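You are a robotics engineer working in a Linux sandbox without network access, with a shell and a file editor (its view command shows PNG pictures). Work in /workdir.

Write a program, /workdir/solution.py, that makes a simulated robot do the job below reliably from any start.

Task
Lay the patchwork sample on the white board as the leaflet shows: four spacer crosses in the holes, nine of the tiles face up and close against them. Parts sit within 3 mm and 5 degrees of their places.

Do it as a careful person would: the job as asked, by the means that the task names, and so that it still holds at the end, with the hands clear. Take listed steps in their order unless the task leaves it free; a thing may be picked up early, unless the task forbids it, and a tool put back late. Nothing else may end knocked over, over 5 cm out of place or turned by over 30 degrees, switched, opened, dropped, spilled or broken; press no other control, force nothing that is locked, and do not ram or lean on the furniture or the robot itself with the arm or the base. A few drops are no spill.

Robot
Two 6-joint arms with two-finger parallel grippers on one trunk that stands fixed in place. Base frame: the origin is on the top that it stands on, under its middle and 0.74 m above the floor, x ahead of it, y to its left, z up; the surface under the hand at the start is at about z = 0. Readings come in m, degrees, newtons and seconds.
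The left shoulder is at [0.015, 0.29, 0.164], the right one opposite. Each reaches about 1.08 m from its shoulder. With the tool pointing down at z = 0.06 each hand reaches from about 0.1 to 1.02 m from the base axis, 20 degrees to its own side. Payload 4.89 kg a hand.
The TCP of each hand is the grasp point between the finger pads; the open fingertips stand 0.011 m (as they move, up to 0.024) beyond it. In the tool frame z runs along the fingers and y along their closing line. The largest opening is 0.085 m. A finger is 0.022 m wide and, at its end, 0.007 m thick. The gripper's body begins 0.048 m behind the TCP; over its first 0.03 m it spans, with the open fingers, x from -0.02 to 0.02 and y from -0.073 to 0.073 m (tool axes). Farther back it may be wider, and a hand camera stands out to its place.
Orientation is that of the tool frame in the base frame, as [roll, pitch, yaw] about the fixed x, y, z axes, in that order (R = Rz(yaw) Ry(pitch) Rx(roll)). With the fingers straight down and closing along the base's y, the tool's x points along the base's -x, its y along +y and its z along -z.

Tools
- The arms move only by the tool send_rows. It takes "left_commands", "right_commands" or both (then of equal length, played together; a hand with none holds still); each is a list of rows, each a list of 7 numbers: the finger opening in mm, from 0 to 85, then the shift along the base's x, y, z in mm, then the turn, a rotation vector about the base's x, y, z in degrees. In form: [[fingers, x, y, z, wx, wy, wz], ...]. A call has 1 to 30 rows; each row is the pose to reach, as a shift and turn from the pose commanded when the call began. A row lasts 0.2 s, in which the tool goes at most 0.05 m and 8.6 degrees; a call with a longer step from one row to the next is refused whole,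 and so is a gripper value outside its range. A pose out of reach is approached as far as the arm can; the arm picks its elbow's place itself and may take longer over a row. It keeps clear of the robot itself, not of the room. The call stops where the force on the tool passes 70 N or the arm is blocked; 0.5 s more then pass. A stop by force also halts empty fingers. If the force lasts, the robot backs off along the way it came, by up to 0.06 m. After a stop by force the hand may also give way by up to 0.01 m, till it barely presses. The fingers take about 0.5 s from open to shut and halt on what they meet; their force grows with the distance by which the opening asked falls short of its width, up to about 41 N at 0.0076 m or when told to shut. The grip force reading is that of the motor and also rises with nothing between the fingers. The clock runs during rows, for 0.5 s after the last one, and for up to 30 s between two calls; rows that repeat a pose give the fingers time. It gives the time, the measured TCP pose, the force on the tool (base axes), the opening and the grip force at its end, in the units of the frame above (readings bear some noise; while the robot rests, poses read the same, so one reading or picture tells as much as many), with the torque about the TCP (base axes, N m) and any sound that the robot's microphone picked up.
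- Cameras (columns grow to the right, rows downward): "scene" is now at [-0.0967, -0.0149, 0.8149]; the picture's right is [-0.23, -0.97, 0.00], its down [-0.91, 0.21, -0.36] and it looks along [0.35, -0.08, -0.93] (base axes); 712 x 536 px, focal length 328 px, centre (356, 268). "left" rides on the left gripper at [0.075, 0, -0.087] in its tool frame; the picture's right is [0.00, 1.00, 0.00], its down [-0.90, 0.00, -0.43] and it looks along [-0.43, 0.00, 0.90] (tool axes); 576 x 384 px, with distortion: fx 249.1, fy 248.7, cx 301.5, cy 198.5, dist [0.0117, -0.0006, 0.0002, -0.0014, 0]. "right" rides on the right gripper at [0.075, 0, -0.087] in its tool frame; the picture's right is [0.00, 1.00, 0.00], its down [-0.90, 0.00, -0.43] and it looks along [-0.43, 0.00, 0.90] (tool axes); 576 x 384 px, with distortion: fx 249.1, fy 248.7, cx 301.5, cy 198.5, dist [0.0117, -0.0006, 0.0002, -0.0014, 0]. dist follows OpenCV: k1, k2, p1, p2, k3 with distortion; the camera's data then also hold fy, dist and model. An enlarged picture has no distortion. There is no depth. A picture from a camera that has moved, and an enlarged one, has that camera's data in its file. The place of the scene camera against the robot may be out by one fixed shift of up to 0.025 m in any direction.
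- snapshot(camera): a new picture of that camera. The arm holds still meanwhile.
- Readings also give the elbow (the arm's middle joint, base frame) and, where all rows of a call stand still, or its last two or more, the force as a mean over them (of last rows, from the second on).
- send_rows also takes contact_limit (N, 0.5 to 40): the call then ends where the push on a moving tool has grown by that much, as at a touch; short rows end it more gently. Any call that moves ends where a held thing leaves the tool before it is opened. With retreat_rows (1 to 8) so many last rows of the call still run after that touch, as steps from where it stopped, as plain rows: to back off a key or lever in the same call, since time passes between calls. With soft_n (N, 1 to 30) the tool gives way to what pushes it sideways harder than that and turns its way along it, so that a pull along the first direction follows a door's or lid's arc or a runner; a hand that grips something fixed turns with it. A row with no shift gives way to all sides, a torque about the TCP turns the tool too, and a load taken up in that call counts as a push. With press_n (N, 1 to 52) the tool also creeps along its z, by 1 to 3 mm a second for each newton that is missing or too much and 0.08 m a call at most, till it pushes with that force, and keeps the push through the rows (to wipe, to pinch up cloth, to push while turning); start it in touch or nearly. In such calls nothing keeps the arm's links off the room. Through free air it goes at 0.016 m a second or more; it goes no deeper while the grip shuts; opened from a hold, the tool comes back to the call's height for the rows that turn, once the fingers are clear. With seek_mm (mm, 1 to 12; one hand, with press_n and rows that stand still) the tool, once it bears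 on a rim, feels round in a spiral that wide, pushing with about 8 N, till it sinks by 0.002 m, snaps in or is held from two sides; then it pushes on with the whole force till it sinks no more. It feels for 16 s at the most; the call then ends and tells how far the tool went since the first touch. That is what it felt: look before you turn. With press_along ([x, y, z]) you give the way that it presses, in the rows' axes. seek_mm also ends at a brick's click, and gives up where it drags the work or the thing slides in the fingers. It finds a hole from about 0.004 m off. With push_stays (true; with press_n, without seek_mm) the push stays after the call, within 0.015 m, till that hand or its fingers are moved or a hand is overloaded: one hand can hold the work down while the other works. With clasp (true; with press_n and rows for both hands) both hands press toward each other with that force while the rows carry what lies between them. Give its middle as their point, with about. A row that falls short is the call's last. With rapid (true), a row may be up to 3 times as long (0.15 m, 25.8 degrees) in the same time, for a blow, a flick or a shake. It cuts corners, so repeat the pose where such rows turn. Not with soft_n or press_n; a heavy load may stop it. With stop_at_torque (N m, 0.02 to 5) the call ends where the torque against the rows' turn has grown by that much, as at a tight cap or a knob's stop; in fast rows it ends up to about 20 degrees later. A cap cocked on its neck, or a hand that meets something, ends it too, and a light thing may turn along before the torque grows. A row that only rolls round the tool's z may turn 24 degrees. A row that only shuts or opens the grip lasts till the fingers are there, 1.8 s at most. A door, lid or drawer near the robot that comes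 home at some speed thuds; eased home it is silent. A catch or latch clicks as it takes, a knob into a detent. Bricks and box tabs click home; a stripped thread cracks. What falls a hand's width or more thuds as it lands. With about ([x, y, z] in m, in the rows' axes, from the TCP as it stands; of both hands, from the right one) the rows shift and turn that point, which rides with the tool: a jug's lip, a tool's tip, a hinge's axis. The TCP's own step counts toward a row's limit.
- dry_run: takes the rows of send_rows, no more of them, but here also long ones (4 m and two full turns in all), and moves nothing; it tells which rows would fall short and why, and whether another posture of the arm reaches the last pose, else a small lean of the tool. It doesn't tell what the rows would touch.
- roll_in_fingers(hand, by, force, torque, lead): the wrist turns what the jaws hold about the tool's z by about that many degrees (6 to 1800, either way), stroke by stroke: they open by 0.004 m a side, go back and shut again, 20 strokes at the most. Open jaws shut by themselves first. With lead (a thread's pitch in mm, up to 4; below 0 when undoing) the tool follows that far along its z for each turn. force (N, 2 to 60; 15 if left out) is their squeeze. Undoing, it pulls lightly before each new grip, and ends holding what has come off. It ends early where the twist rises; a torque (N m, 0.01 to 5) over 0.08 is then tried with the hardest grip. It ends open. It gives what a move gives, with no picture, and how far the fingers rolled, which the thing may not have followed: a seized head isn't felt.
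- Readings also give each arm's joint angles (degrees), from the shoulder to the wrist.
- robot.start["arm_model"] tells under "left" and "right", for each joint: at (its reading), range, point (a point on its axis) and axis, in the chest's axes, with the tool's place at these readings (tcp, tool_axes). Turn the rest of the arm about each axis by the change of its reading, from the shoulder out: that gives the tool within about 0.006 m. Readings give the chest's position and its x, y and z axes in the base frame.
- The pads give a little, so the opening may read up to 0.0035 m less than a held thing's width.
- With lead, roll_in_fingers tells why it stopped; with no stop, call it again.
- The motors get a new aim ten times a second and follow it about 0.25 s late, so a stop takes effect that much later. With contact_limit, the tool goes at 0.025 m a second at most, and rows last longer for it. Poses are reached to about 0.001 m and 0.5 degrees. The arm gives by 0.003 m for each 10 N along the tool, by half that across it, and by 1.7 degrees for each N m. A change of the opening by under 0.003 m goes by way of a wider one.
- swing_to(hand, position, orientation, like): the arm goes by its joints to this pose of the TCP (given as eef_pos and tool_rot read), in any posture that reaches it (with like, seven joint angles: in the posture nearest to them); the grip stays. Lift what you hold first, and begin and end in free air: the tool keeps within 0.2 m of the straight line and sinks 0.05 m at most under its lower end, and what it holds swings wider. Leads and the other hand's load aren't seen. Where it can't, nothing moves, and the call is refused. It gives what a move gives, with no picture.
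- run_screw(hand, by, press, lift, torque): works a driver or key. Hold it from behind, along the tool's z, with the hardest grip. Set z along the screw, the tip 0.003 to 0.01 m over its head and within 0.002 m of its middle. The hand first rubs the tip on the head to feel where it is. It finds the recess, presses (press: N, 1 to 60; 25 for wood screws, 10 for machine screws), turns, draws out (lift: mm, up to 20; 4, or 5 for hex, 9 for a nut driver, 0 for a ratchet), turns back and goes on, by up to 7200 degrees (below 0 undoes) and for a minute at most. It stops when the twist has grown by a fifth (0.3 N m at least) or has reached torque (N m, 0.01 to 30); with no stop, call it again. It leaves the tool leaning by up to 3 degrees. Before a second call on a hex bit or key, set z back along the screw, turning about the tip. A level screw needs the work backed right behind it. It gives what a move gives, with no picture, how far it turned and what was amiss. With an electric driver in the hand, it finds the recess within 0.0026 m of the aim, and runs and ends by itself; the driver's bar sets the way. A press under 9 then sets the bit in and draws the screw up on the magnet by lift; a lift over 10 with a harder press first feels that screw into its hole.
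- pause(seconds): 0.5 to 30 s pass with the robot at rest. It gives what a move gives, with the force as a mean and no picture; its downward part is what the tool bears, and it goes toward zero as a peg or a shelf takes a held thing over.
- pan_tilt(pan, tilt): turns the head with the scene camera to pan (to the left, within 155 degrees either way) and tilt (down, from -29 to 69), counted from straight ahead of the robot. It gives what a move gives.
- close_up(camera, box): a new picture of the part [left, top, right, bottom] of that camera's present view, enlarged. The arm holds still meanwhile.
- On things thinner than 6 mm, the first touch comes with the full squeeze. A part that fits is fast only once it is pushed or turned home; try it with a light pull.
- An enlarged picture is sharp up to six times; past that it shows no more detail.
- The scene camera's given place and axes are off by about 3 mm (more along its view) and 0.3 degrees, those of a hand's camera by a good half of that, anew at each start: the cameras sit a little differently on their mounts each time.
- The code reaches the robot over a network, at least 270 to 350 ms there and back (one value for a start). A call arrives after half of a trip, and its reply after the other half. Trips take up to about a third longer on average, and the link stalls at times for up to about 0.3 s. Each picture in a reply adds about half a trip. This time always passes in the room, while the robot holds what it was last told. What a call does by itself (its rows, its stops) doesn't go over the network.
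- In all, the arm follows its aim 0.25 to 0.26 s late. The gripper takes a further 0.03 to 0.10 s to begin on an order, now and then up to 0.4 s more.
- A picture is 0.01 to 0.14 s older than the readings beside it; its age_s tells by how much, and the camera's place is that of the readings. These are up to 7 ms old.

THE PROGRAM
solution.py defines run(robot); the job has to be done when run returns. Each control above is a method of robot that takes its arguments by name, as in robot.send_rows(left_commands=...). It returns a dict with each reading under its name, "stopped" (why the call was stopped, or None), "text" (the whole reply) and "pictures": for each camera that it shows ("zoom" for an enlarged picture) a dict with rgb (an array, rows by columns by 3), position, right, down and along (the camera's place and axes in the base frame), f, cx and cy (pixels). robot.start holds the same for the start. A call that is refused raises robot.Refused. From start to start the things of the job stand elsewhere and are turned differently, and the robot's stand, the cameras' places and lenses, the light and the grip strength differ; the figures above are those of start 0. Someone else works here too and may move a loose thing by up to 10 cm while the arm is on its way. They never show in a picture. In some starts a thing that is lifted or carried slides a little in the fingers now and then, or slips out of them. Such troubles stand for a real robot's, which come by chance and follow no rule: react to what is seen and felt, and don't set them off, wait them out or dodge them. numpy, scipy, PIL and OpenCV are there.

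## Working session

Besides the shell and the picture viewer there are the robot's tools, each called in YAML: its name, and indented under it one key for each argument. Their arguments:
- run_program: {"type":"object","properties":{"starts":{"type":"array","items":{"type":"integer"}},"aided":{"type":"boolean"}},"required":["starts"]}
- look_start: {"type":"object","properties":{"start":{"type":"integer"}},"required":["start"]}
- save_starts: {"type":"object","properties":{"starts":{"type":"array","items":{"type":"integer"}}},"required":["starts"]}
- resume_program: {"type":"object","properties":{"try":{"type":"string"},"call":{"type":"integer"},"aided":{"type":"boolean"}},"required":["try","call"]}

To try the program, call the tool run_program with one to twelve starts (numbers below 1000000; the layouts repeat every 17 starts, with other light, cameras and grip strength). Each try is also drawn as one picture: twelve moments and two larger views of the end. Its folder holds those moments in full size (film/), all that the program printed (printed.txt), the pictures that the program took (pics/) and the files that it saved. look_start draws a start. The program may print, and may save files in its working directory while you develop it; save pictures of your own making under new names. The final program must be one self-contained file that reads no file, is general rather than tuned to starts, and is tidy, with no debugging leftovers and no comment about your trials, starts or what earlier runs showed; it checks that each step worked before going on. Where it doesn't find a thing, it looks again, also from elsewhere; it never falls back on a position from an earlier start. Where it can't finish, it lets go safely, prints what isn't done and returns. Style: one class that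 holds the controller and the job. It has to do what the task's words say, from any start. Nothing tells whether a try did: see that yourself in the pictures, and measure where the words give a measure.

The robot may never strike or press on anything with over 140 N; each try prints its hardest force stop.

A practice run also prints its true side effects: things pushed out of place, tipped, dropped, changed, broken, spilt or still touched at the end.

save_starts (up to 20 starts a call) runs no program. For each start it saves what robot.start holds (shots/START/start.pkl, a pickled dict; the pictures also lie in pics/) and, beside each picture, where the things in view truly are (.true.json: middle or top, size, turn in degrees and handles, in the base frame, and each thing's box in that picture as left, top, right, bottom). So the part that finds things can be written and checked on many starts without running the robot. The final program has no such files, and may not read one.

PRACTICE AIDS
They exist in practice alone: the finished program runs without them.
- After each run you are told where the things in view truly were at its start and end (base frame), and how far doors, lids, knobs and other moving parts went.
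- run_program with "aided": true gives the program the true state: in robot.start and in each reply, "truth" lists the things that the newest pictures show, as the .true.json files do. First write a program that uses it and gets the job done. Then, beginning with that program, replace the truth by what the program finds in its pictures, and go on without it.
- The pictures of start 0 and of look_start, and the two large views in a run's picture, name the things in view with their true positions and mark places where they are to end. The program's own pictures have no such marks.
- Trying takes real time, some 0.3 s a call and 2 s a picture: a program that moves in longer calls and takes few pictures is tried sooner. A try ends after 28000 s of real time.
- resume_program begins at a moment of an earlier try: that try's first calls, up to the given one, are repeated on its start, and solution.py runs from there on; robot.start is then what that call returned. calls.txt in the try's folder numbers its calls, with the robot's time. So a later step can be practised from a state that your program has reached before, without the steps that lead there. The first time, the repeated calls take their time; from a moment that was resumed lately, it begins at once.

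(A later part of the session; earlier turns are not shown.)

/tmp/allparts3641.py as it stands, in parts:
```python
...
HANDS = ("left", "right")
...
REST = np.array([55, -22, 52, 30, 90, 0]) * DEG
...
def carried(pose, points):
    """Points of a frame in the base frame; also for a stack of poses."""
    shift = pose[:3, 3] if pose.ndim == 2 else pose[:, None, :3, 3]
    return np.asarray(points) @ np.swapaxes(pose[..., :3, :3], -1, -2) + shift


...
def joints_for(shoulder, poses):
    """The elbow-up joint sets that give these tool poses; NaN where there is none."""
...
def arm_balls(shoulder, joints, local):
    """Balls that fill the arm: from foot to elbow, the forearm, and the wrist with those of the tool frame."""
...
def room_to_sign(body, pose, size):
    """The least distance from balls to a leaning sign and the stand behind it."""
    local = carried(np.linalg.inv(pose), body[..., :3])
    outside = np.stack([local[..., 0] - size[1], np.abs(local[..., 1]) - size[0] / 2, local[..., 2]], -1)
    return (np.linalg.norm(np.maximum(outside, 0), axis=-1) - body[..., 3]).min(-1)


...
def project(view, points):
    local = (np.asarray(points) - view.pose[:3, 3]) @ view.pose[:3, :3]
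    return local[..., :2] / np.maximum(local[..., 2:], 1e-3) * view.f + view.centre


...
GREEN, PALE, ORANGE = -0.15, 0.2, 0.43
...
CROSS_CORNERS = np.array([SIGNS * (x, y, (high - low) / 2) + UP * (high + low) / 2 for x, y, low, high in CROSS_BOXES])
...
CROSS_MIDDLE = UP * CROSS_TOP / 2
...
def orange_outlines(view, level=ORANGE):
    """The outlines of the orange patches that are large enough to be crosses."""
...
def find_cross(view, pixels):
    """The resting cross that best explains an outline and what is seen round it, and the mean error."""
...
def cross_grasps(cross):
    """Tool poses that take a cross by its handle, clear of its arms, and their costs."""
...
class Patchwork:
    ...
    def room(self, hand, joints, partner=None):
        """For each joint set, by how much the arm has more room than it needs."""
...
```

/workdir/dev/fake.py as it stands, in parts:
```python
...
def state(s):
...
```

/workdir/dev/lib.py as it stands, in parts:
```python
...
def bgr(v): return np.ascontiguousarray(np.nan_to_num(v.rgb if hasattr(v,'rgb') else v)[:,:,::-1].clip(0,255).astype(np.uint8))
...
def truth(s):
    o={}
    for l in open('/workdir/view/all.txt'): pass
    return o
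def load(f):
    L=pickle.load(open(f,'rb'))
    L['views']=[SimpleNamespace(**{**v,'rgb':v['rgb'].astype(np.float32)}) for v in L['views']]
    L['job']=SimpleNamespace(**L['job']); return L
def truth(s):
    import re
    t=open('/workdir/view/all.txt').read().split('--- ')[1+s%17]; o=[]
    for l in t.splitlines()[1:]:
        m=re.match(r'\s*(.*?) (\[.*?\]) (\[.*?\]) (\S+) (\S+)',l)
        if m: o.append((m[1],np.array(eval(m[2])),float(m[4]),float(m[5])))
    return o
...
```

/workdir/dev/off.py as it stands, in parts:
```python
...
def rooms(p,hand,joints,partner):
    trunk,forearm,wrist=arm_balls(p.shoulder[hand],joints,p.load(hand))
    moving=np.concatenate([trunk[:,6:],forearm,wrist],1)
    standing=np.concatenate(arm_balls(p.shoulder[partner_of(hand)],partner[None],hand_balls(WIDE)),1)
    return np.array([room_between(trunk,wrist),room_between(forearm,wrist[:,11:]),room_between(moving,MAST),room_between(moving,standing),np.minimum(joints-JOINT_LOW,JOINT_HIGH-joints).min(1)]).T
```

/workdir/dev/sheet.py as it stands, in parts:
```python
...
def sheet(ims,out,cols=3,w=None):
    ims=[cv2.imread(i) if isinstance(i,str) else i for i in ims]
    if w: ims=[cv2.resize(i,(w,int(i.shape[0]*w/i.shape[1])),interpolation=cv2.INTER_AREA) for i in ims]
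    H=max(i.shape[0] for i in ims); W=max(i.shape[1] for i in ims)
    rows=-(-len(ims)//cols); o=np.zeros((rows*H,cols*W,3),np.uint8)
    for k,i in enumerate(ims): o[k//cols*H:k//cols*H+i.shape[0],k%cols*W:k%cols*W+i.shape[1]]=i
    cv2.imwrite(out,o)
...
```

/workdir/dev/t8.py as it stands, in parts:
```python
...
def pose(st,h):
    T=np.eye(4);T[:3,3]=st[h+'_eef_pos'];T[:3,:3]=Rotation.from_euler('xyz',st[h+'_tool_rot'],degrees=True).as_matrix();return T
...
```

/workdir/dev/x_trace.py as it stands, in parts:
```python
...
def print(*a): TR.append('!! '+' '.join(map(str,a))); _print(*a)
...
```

View /workdir/view/a.png

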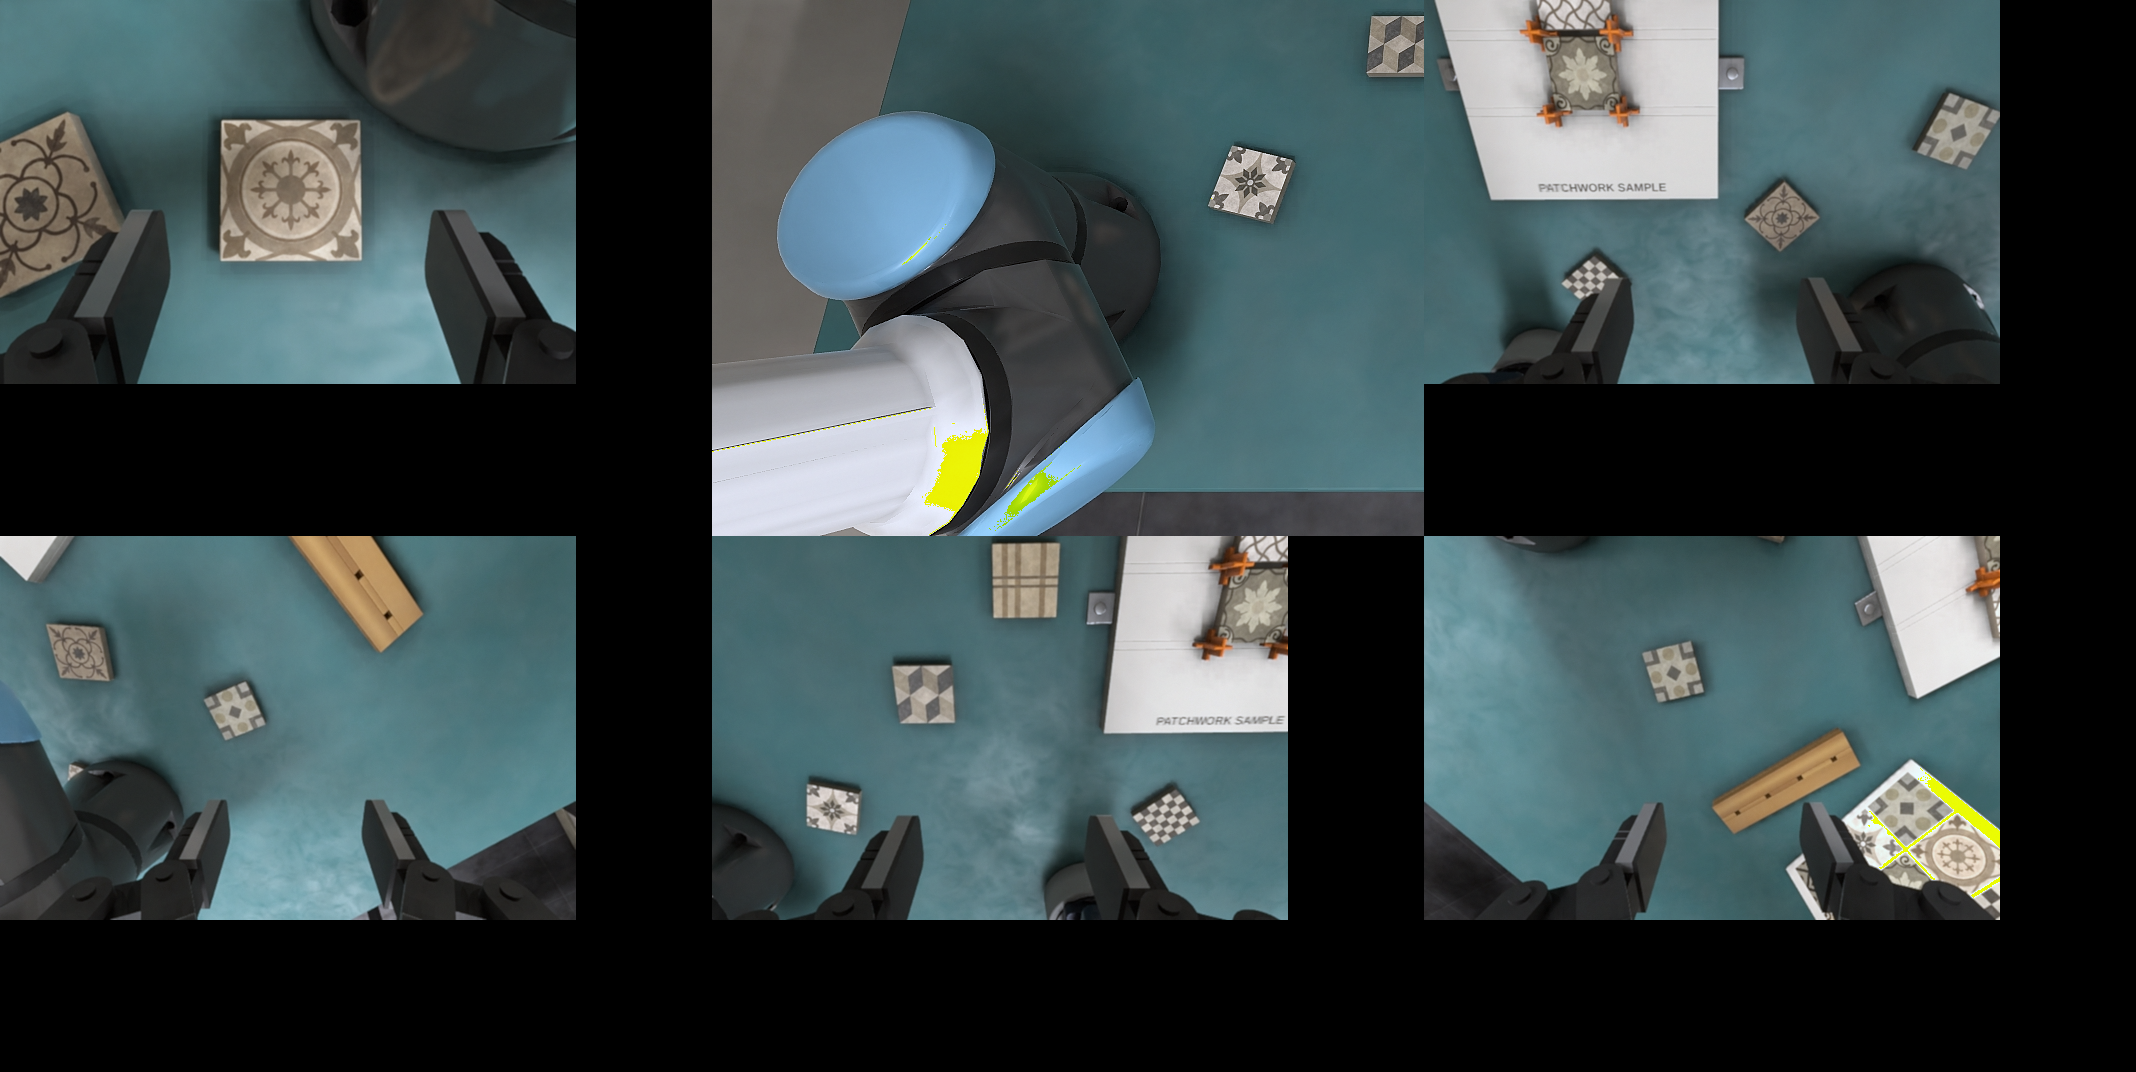

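```bash
cd /workdir; cat > /tmp/a.py <<'E'
import sys; sys.path.insert(0,'/workdir/dev')
from lib import *
print([t for t in truth(0) if 'wheel' in t[0]])
V=load('runs/014_start1/log.pkl')['views']
ims=[bgr(V[i]) for i in (44,45,46,47,55,56)]
sheet(ims,'view/a.png',3,w=500)
L=load('runs/014_start2/log.pkl'); V=L['views']
k=[i for i,v in enumerate(V) if 'search' in v.by][:10]; print(k)
sheet([bgr(V[i]) for i in [k[0]-3]+k],'view/b.png',4,w=450)
E
python3 /tmp/a.py; for s in 5 14 16; do echo == $s; grep -A4 -B3 '!!' runs/014_start$s/trace.txt | cut -c1-230; done
```

```text
[]
[66, 67, 68, 69, 70, 71, 72, 73, 74, 75]
== 5
 117.5 #61 plan cross at [307.3, -212.2, -0.0] right park 55 lean 0.0 open 0.032 free 21.6 cost 1.4 goal [28.0, 28.0, -9.0] cpu 1.2
 149.2 #65 see v24 cross [307.1, -212.8, -0.0] tilt 0.0 change [-0.2, -0.5, 0.0] [0.0, 0.0, 0.5]
 158.3 #68 settle [-0.5, 0.3, -0.1] [-0.1, -0.1, 0.3]
!! Trouble with the far left cross: the cross does not sit in the fingers as expected.
 182.2 #86 survey tiles 9 crosses [([307.3, -211.1, 17.5], (0.0)), ([386.7, -189.9, 17.5], (0.0)), ([353.9, -465.2, 11.2], (75.3)), ([452.1, -407.7, 11.2], (75.3))] misfits [((-1, 1), [-36.2, -366.4, 18.0], (17.5)), ((-1, -1), [-1
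 182.2 #86 plan cross at [307.3, -211.1, -0.0] right park 55 lean 0.0 open 0.032 free 15.8 cost 1.5 goal [28.0, 28.0, -9.0] cpu 1.2
 212.9 #90 see v33 cross [307.5, -211.4, 0.0] tilt 0.0 change [0.2, -0.3, 0.0] [0.0, 0.0, 0.5]
 220.3 #92 settle [-0.4, 0.0, -0.3] [0.1, -0.1, -0.1]
--
 636.6 #308 plan right tile at [363.8, 138.3, 10.0] left park 55 lean 0.0 open 0.064 free 29.9 cost 1.0 goal [0.0, -56.3, 10.0] cpu 1.6
 647.4 #312 see v63 right tile [363.8, 137.9, 10.0] tilt 0.0 change [-0.0, -0.3, -0.0] [0.0, 0.0, -0.1]
 660.7 #318 settle [-0.1, 0.2, 0.3] [-0.0, -0.0, 0.1]
!! Trouble with the right tile: the fingers are 40 mm apart and do not hold the right tile.
 673.4 #329 survey tiles 9 crosses [([298.5, -22.1, 26.5], (0.0)), ([298.3, -78.3, 26.5], (0.0)), ([242.0, -77.9, 26.5], (0.0)), ([242.2, -22.1, 26.5], (0.0))] misfits [((0, 0), [0.2, 0.5, 0.0], (0.1)), ((1, 0), [0.4, 0.2, 0.0], (
 673.4 #329 plan right tile at [435.0, 117.2, 10.0] right park 55 lean 0.0 open 0.064 free 20.2 cost 3.0 goal [0.0, -56.3, 10.0] cpu 1.5
 706.2 #333 see v71 right tile [434.7, 117.0, 10.0] tilt 0.0 change [-0.3, -0.2, 0.0] [0.0, 0.0, -0.1]
 725.1 #342 settle [-0.2, -0.2, -0.2] [0.1, 0.4, 0.1]
== 14
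 369.3 #180 plan middle tile at [200.9, 344.7, 10.0] right park 55 lean 10.0 open 0.064 free 5.4 cost 2.8 goal [0.0, 0.0, 10.0] cpu 1.0
 381.7 #184 see v40 middle tile [201.0, 344.3, 10.0] tilt 0.0 change [0.1, -0.5, 0.0] [0.0, 0.0, 0.1]
 391.2 #188 settle [0.2, 0.0, 0.1] [-0.1, -0.2, -0.0]
!! Trouble with the middle tile: the middle tile does not sit in the fingers as expected.
 405.7 #196 send NOT REACHED right {'contact_limit': 5} stopped in row 14 (right hand): the force on the tool changed by as much as was asked; the commanded pose now lies on the row's line, as far along as the tool got off [-0.3, 
 417.3 #207 survey tiles 9 crosses [([242.4, 178.1, 26.5], (0.0)), ([242.2, 122.1, 26.5], (0.0)), ([297.9, 178.0, 26.5], (0.0)), ([298.1, 122.3, 26.5], (0.0))] misfits [((-1, -1), [-226.9, -359.4, 18.0], (23.7)), ((1, -1), [-300.5
 417.3 #207 plan middle tile at [201.0, 344.5, 10.0] left park 55 lean 20.0 open 0.064 free 6.6 cost 5.1 goal [0.0, 0.0, 10.0] cpu 1.0
 457.5 #212 see v49 middle tile [201.0, 344.2, 10.0] tilt 0.0 change [-0.0, -0.3, 0.0] [0.0, 0.0, 0.1]
== 16
1071.9 #554 plan near right tile at [405.5, 290.5, 10.0] left park 55 lean 0.0 open 0.064 free 31.8 cost 1.5 goal [-72.0, -57.0, 10.0] cpu 1.0
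1085.2 #558 see v83 near right tile [406.5, 290.4, 10.0] tilt 0.0 change [1.0, -0.1, 0.0] [0.0, 0.0, -0.1]
1096.5 #563 settle [0.3, 0.2, -0.4] [-0.3, 0.3, -0.2]
!! Trouble with the near right tile: the fingers are 40 mm apart and do not hold the near right tile.
1109.2 #574 survey tiles 9 crosses [([348.5, 28.3, 26.5], (0.0)), ([292.0, 28.1, 26.5], (0.0)), ([348.3, -27.7, 26.5], (0.0)), ([291.8, -28.0, 26.5], (0.0))] misfits [((0, 0), [0.3, 0.0, 0.0], (0.4)), ((1, 0), [0.6, 0.1, 0.0], (0.
1109.2 #574 plan near right tile at [324.8, 339.5, 10.0] left park 55 lean 0.0 open 0.064 free 31.8 cost 1.3 goal [-57.0, -72.0, 10.0] cpu 0.8
1138.5 #578 see v91 near right tile [326.1, 339.7, 10.0] tilt 0.0 change [1.2, 0.2, 0.0] [0.0, 0.0, -0.1]
1149.8 #583 settle [-0.3, -0.4, -0.1] [-0.0, 0.1, 0.2]
```

View /workdir/view/a.png

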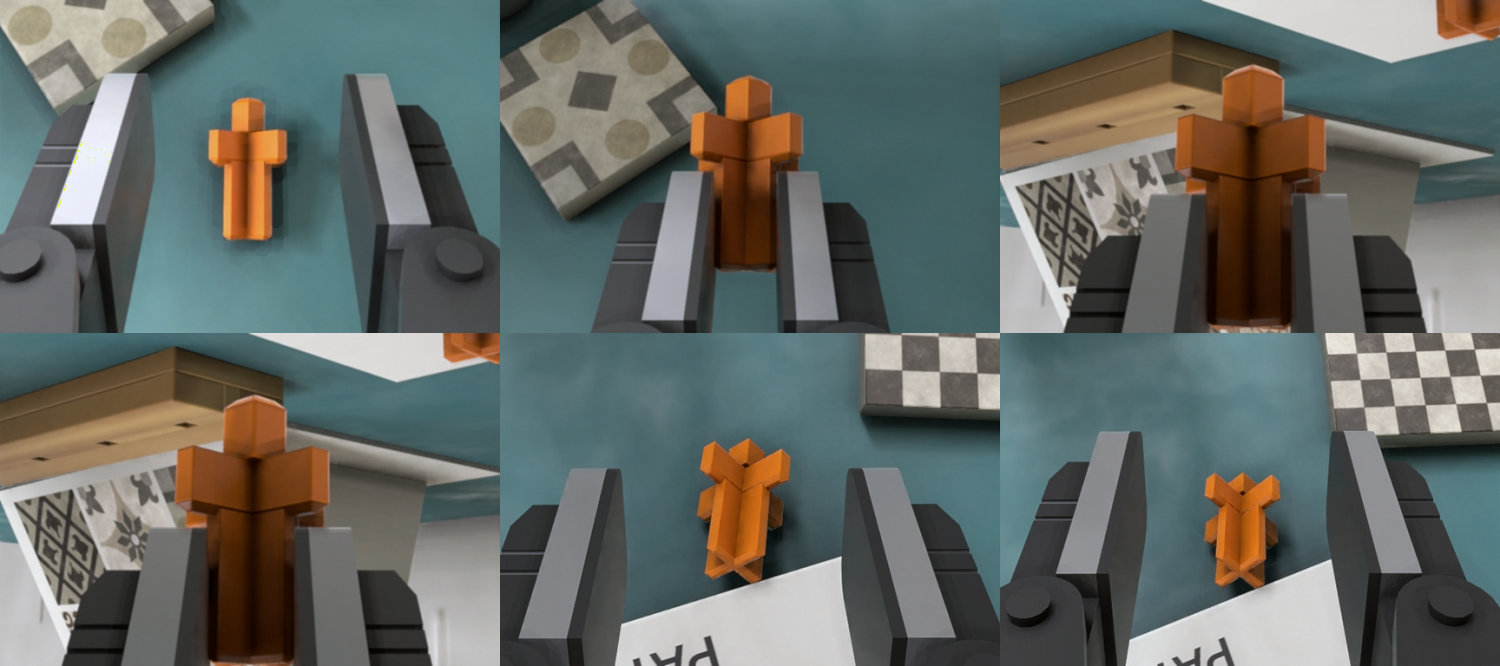

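View /workdir/view/b.png

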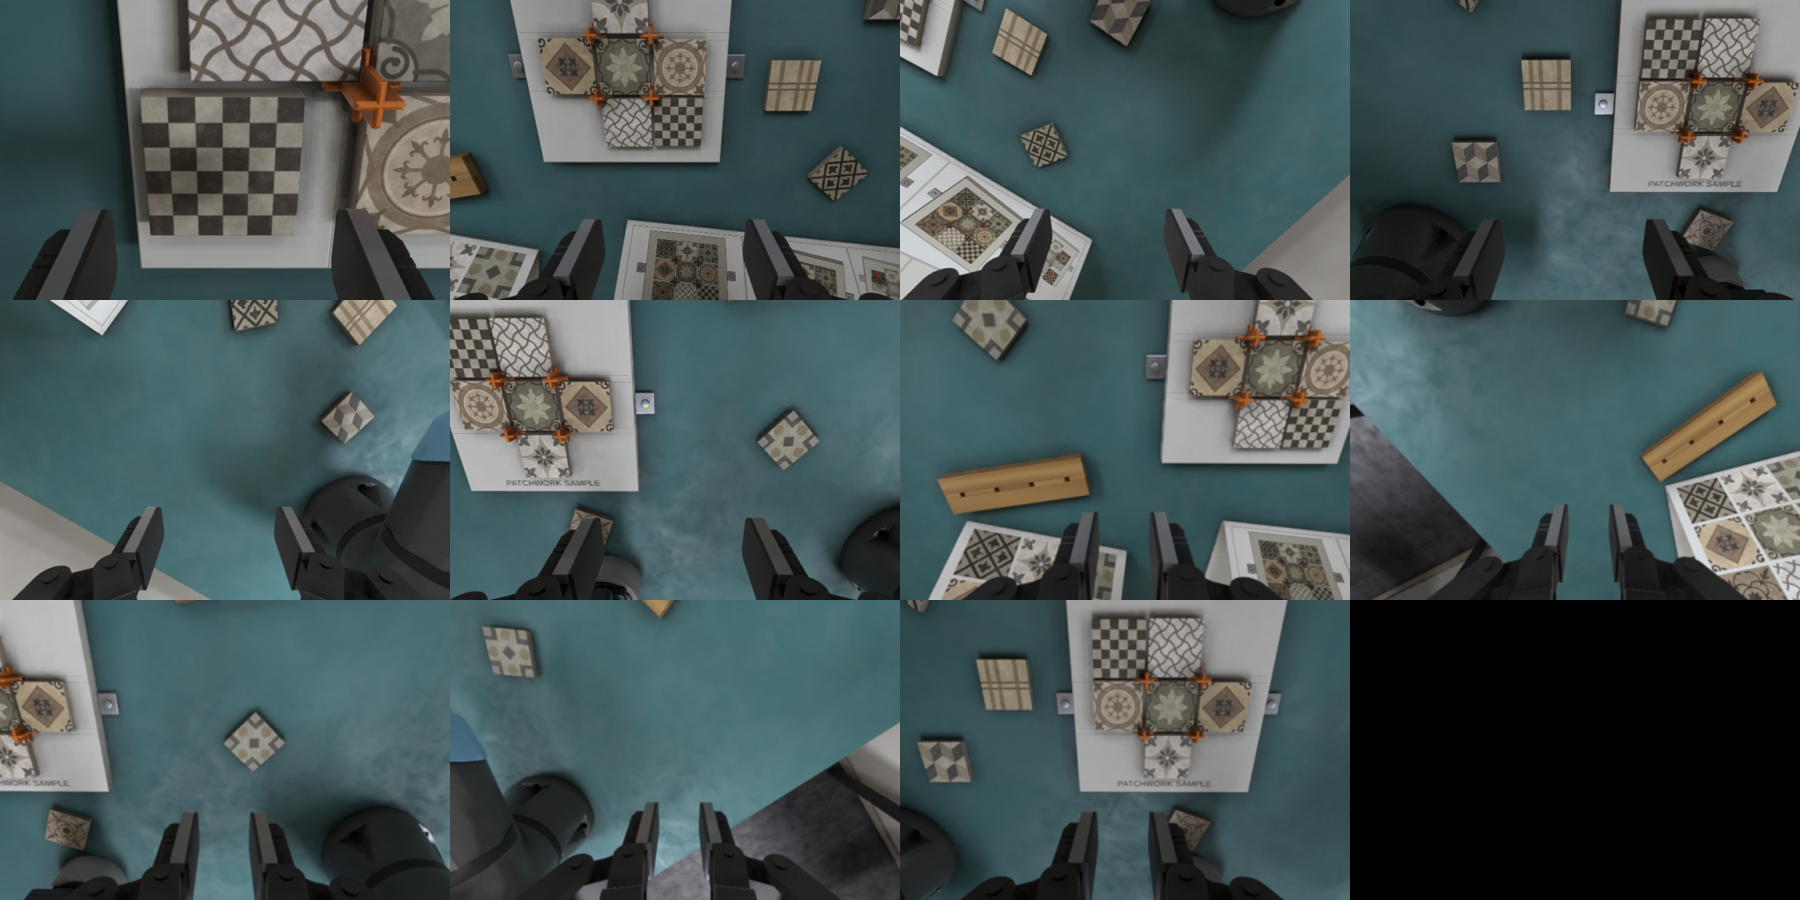

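```bash
cd /workdir; cat > /tmp/a.py <<'E'
import sys; sys.path.insert(0,'/workdir/dev')
from lib import *
V=load('runs/014_start5/log.pkl')['views']
ims=[bgr(V[i]) for i in (24,25,34)]
V=load('runs/014_start14/log.pkl')['views']
ims+=[bgr(V[i]) for i in (40,41,50)]
sheet(ims,'view/a.png',3,w=500)
E
python3 /tmp/a.py; grep -h held runs/014_start*/trace.txt | awk '{s=$0; gsub(/[\[\],]/,"",s); split(s,a," "); d=sqrt(a[5]^2+a[6]^2+a[7]^2); r=sqrt(a[8]^2+a[9]^2+a[10]^2); if (d>1.8||r>3.5) print $0}' | cut -c1-150; grep -h 'lower\|creep\|NOT REACHED\|TEXT' runs/014_start*/trace.txt | grep -v 'lower True' | cut -c1-250
```

```text
 394.5 #189 send NOT REACHED right {'contact_limit': 5} stopped in row 8 (right hand): the held thing left the tool; the commanded pose is now the mea
 842.4 #420 held v68 [0.2, -0.0, 3.0] [-0.0, -0.2, 0.1] gap 0.0519 F [-0.08, -0.12, -0.42]
 804.4 #389 held v71 [-0.1, -0.0, 1.7] [-0.2, -4.5, -0.2] gap 0.052 F [0.12, 0.32, -0.51]
 414.8 #197 held v41 [-1.0, -0.1, 1.5] [0.3, -1.4, -0.3] gap 0.0115 F [-0.2, 0.18, -0.12]
 445.3 #212 creep F8 n4 {'seek_mm': 4} went 8.8 at [237.3, -123.6, 57.6] force [-0.06, -1.03, 5.35] stopped in row 4 (right hand): it sank and bears a
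 323.7 #158 held v37 [0.2, -0.2, -1.7] [0.1, 5.9, -0.8] gap 0.0137 F [-0.12, -0.04, -0.09]
 167.6 #71 held v25 [0.1, -0.2, -1.9] [0.1, 6.4, 0.4] gap 0.0143 F [-0.08, 0.07, 0.2]
 252.3 #114 creep F8 n4 {'seek_mm': 4} went 7.5 at [348.1, 53.6, 50.4] force [-0.45, -0.5, 6.29] stopped in row 4 (right hand): it sank and bears agai
 394.5 #189 send NOT REACHED right {'contact_limit': 5} stopped in row 8 (right hand): the held thing left the tool; the commanded pose is now the measured one off [-0.2, -0.6, 0.2] [0.1, -0.1, 0.1] force [0.0, 0.7, 0.4]
 405.7 #196 send NOT REACHED right {'contact_limit': 5} stopped in row 14 (right hand): the force on the tool changed by as much as was asked; the commanded pose now lies on the row's line, as far along as the tool got off [-0.3, -0.1, 4.1] [0.1, -0.
 241.3 #112 creep F6 n7  went 7.5 at [283.1, -57.2, 51.5] force [-1.58, 0.9, 1.37] 
 242.9 #113 creep F6 n3  went 0.0 at [283.1, -57.3, 51.5] force [-1.11, 0.01, 5.41] 
 441.1 #211 creep F6 n6  went 0.0 at [236.3, -121.7, 66.4] force [-0.78, -1.19, 6.26] 
 445.3 #212 creep F8 n4 {'seek_mm': 4} went 8.8 at [237.3, -123.6, 57.6] force [-0.06, -1.03, 5.35] stopped in row 4 (right hand): it sank and bears again, or is held from two sides; the commanded pose is now the measured one
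 705.1 #358 creep F6 n5  went 6.1 at [257.4, -0.7, 44.1] force [-0.46, 1.0, 3.0] 
 706.6 #359 creep F6 n3  went 0.0 at [257.4, -0.8, 44.1] force [0.23, 1.05, 5.29] 
 248.4 #113 creep F6 n9  went 0.0 at [348.2, 55.3, 57.9] force [-0.46, -1.07, 5.62] 
 252.3 #114 creep F8 n4 {'seek_mm': 4} went 7.5 at [348.1, 53.6, 50.4] force [-0.45, -0.5, 6.29] stopped in row 4 (right hand): it sank and bears again, or is held from two sides; the commanded pose is now the measured one
```

View /workdir/view/a.png

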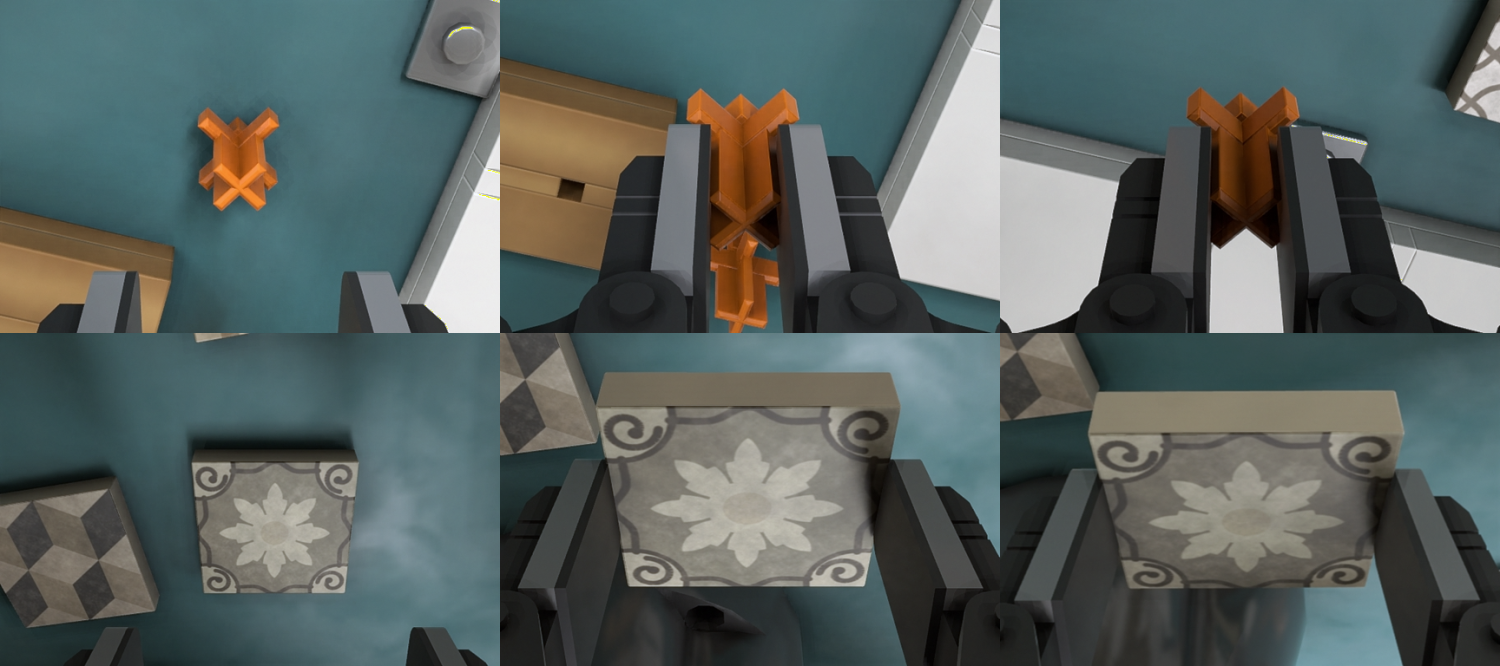

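```bash
cd /workdir; cat > /tmp/a.py <<'E'
import sys; sys.path.insert(0,'/workdir/dev')
from lib import *
def drawc(im,v,c,col):
    for cs in project(v,carried(c,CROSS_CORNERS)):
        cv2.polylines(im,[cv2.convexHull(np.round(cs*16).astype(np.int32))],True,col,1,cv2.LINE_AA,4)
L=load('runs/014_start1/log.pkl'); V=L['views']
ims=[]
for i in (55,56,57):
    v=V[i]; im=bgr(v)
    for lv,col in((PALE,(0,255,0)),(ORANGE,(255,0,0))):
        for px in orange_outlines(v,lv):
            for p in px: cv2.circle(im,tuple(int(a) for a in p),1,col,-1)
            c,e=find_cross(v,px); print(i,lv,carried(c,CROSS_MIDDLE),c[:3,2],e)
    drawc(im,v,c,(255,255,255)); ims.append(im)
for s,i in ((8,-1),(12,-1),(12,-2)):
    V=load(f'runs/014_start{s}/log.pkl')['views']
    ims.append(bgr(V[-4] if s==8 else V[i]))
sheet(ims,'view/a.png',3,w=600)
E
python3 /tmp/a.py; sed -n 2,12p runs/014_start12/trace.txt | cut -c1-300;  sed -n 2,2p runs/014_start8/trace.txt | cut -c1-300
```

```text
55 0.2 [0.1948 0.0211 0.0112] [ 0.9357 -0.2449 -0.2538] 0.0010139324864035589
55 0.43 [0.1944 0.0226 0.0092] [ 0.9117 -0.3612 -0.1959] 0.0009918362755122153
56 0.2 [0.1952 0.0241 0.0112] [ 0.8277 -0.5005 -0.2538] 0.0010036942715461246
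56 0.43 [0.1942 0.0231 0.0092] [ 0.8986 -0.3927 -0.1959] 0.0010134053400092035
57 0.2 [0.1945 0.0218 0.0112] [ 0.9394 -0.2305 -0.2538] 0.0009662472234279696
57 0.43 [0.1946 0.0218 0.0112] [ 0.9414 -0.2221 -0.2538] 0.0009755699698659032
 114.4 #61 survey tiles 9 crosses [([270.4, -156.1, 17.5], (0.0)), ([376.1, -197.9, 11.2], (75.3)), ([301.8, -370.8, 17.5], (0.0)), ([409.5, -443.3, 17.5], (0.0))] misfits [((-1, 1), [-33.8, -340.4, 18.0], (4.3)), ((-1, -1), [-188.3, -350.3, 18.0], (39.1)), ((1, -1), [-232.5, 10.3, 18.0], (12.7))] c
 114.4 #61 plan cross at [392.6, -193.8, 15.7] left park 55 lean 54.0 open 0.032 free -2.2 cost 27.5 goal [28.0, 28.0, -9.0] cpu 0.3
 147.9 #66 see v24 cross [392.1, -193.9, 15.7] tilt 75.3 change [-0.5, -0.1, 0.0] [-0.0, -0.0, 0.8]
 147.9 #66 plan cross at [392.1, -193.9, 15.7] left park 55 lean 54.0 open 0.032 free -2.3 cost 26.8 goal [28.0, 28.0, -9.0] cpu 0.2
 153.5 #69 see v25 cross [392.3, -194.2, 15.7] tilt 75.3 change [0.2, -0.3, -0.0] [0.0, -0.0, 0.0]
 153.5 #69 plan cross at [392.3, -194.2, 15.7] left park 55 lean 54.0 open 0.032 free -2.3 cost 26.8 goal [28.0, 28.0, -9.0] cpu 0.2
 158.8 #72 see v26 cross [392.1, -194.2, 15.7] tilt 75.3 change [-0.2, 0.0, 0.0] [0.0, 0.0, -0.2]
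 158.8 #72 plan cross at [392.1, -194.2, 15.7] left park 55 lean 54.0 open 0.032 free -2.3 cost 26.8 goal [28.0, 28.0, -9.0] cpu 0.2
 164.2 #75 see v27 cross [392.1, -194.2, 15.7] tilt 75.3 change [0.0, 0.1, 0.0] [0.0, -0.0, 0.1]
!! Trouble with the far left cross: there is no room for the fingers at the cross.
 174.3 #85 survey tiles 9 crosses [([270.5, -156.1, 17.5], (0.0)), ([376.1, -197.9, 11.2], (75.3)), ([301.8, -370.8, 17.5], (0.0)), ([409.5, -443.3, 17.5], (0.0))] misfits [((-1, 1), [-33.8, -340.3, 18.0], (4.3)), ((-1, -1), [-188.3, -350.3, 18.0], (39.1)), ((1, -1), [-232.5, 10.3, 18.0], (12.7))] c
 113.8 #60 survey tiles 9 crosses [([342.5, -345.6, 17.5], (0.0)), ([369.2, -248.7, 17.5], (0.0)), ([452.9, -466.2, 17.5], (0.0)), ([481.2, -402.7, 9.2], (78.7))] misfits [((-1, -1), [-221.5, -310.9, 18.0], (35.1)), ((-1, 1), [-73.6, -431.7, 18.0], (17.3))] cpu 16.2
```

View /workdir/view/a.png

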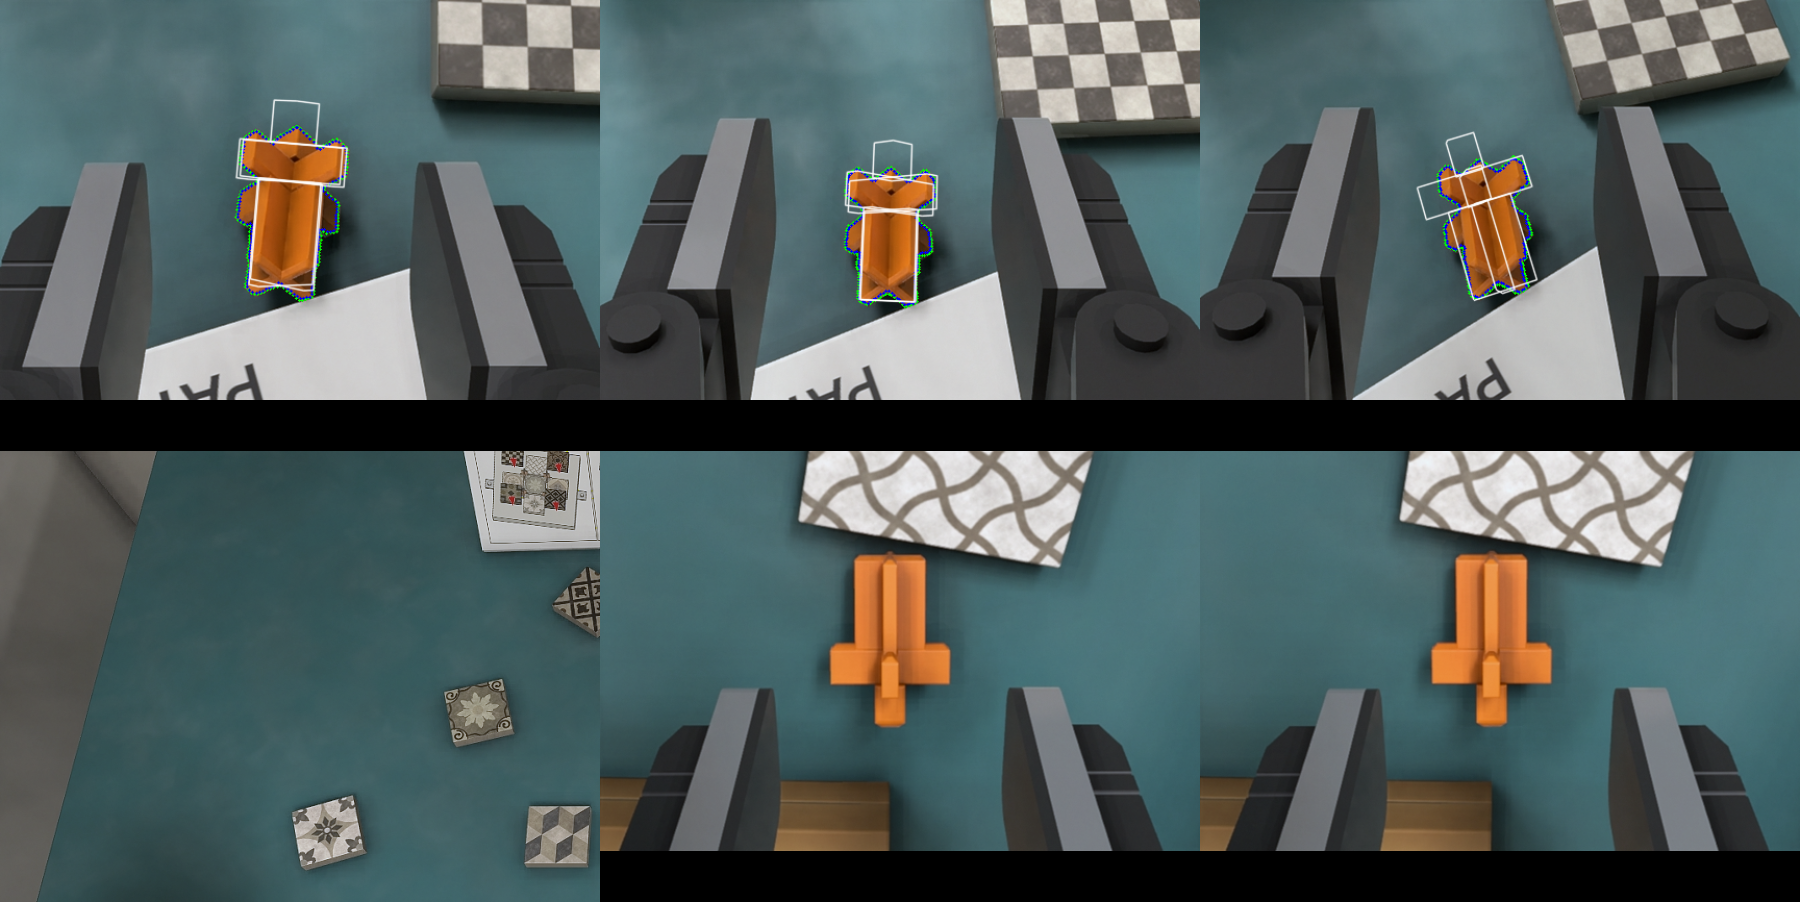

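```bash
cd /workdir
cat > /tmp/a.py <<'E'
import sys; sys.path.insert(0,'/workdir/dev')
from fake import *
p=state(8); c=[c for c in p.crosses if c.pose[2,2]<.7][0]
print(c.pose, p.signs[1][0])
for tool,cost in cross_grasps(c.pose):
  for h in HANDS:
    j=joints_for(p.shoulder[h],tool[None])
    tr,fo,wr=arm_balls(p.shoulder[h],j,p.load(h))
    print(h,tool[:3,2],p.room(h,j,REST),rooms(p,h,j,REST),[room_to_sign(wr,*s) for s in p.signs])
V=load('runs/014_start8/log.pkl')['views']
sheet([bgr(V[-5])],'view/a.png',1)
E
OMP_NUM_THREADS=1 python3 /tmp/a.py
```

```text
[[-0.147   0.1301  0.9805  0.4641]
 [ 0.7054  0.7087  0.0117 -0.4029]
 [-0.6934  0.6934 -0.1959  0.0126]
 [ 0.      0.      0.      1.    ]] [[ 0.4996 -0.0174 -0.8661  0.4992]
 [ 0.0109  0.9998 -0.0138 -0.3696]
 [ 0.8662 -0.0025  0.4997  0.006 ]
 [ 0.      0.      0.      1.    ]]
left [-0.809  -0.0096 -0.5878] [-1.] [[nan nan nan nan nan]] [array([nan]), array([nan])]
right [-0.809  -0.0096 -0.5878] [-0.053] [[0.2845 0.0922 0.183  0.4924 1.1555]] [array([0.1693]), array([-0.041])]
left [-0.6691 -0.008  -0.7431] [-1.] [[nan nan nan nan nan]] [array([nan]), array([nan])]
right [-0.6691 -0.008  -0.7431] [-0.053] [[0.2842 0.0934 0.1836 0.4932 1.0913]] [array([0.1718]), array([-0.041])]
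left [-0.5    -0.0059 -0.866 ] [-1.] [[nan nan nan nan nan]] [array([nan]), array([nan])]
right [-0.5    -0.0059 -0.866 ] [-0.0465] [[0.2692 0.095  0.1844 0.4943 0.928 ]] [array([0.175]), array([-0.0345])]
left [-0.2588 -0.0031 -0.9659] [-1.] [[nan nan nan nan nan]] [array([nan]), array([nan])]
right [-0.2588 -0.0031 -0.9659] [-0.034] [[0.2356 0.0976 0.1861 0.4749 0.7176]] [array([0.1799]), array([-0.022])]
left [ 0.  0. -1.] [-1.] [[nan nan nan nan nan]] [array([nan]), array([nan])]
right [ 0.  0. -1.] [-0.0097] [[0.1862 0.1013 0.1888 0.4585 0.5055]] [array([0.1854]), array([0.0023])]
left [-0. -0. -1.] [-1.] [[nan nan nan nan nan]] [array([nan]), array([nan])]
right [-0. -0. -1.] [-0.035] [[0.1862 0.1013 0.1888 0.4585 0.128 ]] [array([0.1854]), array([-0.023])]
```

View /workdir/view/a.png

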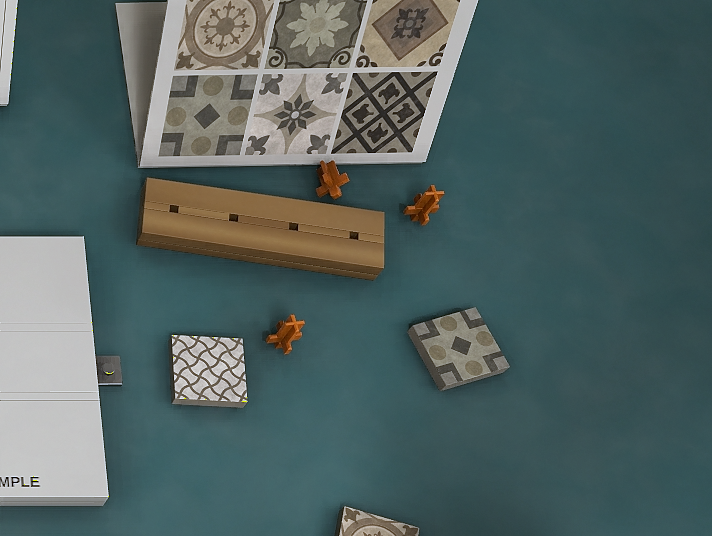

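```bash
cd /workdir; cat > /tmp/a.py <<'E'
import sys; sys.path.insert(0,'/workdir/dev')
from fake import *
ims=[]
for s in (2,8,14,15):
    p=state(s); im=np.dstack([p.bare*255]*3).astype(np.uint8)
    for x in np.arange(-.1,.61,.1): im[int(round((x+.12)/.002)),:]=(0,0,255) if abs(x)<.01 else (200,150,0)
    for y in np.arange(-.6,.61,.1): im[:,int(round((y+.62)/.002))]=(0,0,255) if abs(y)<.01 else (200,150,0)
    ims.append(im[::-1,::-1])
sheet(ims,'view/a.png',2)
E
OMP_NUM_THREADS=1 python3 /tmp/a.py
```

```text
(no output)
```

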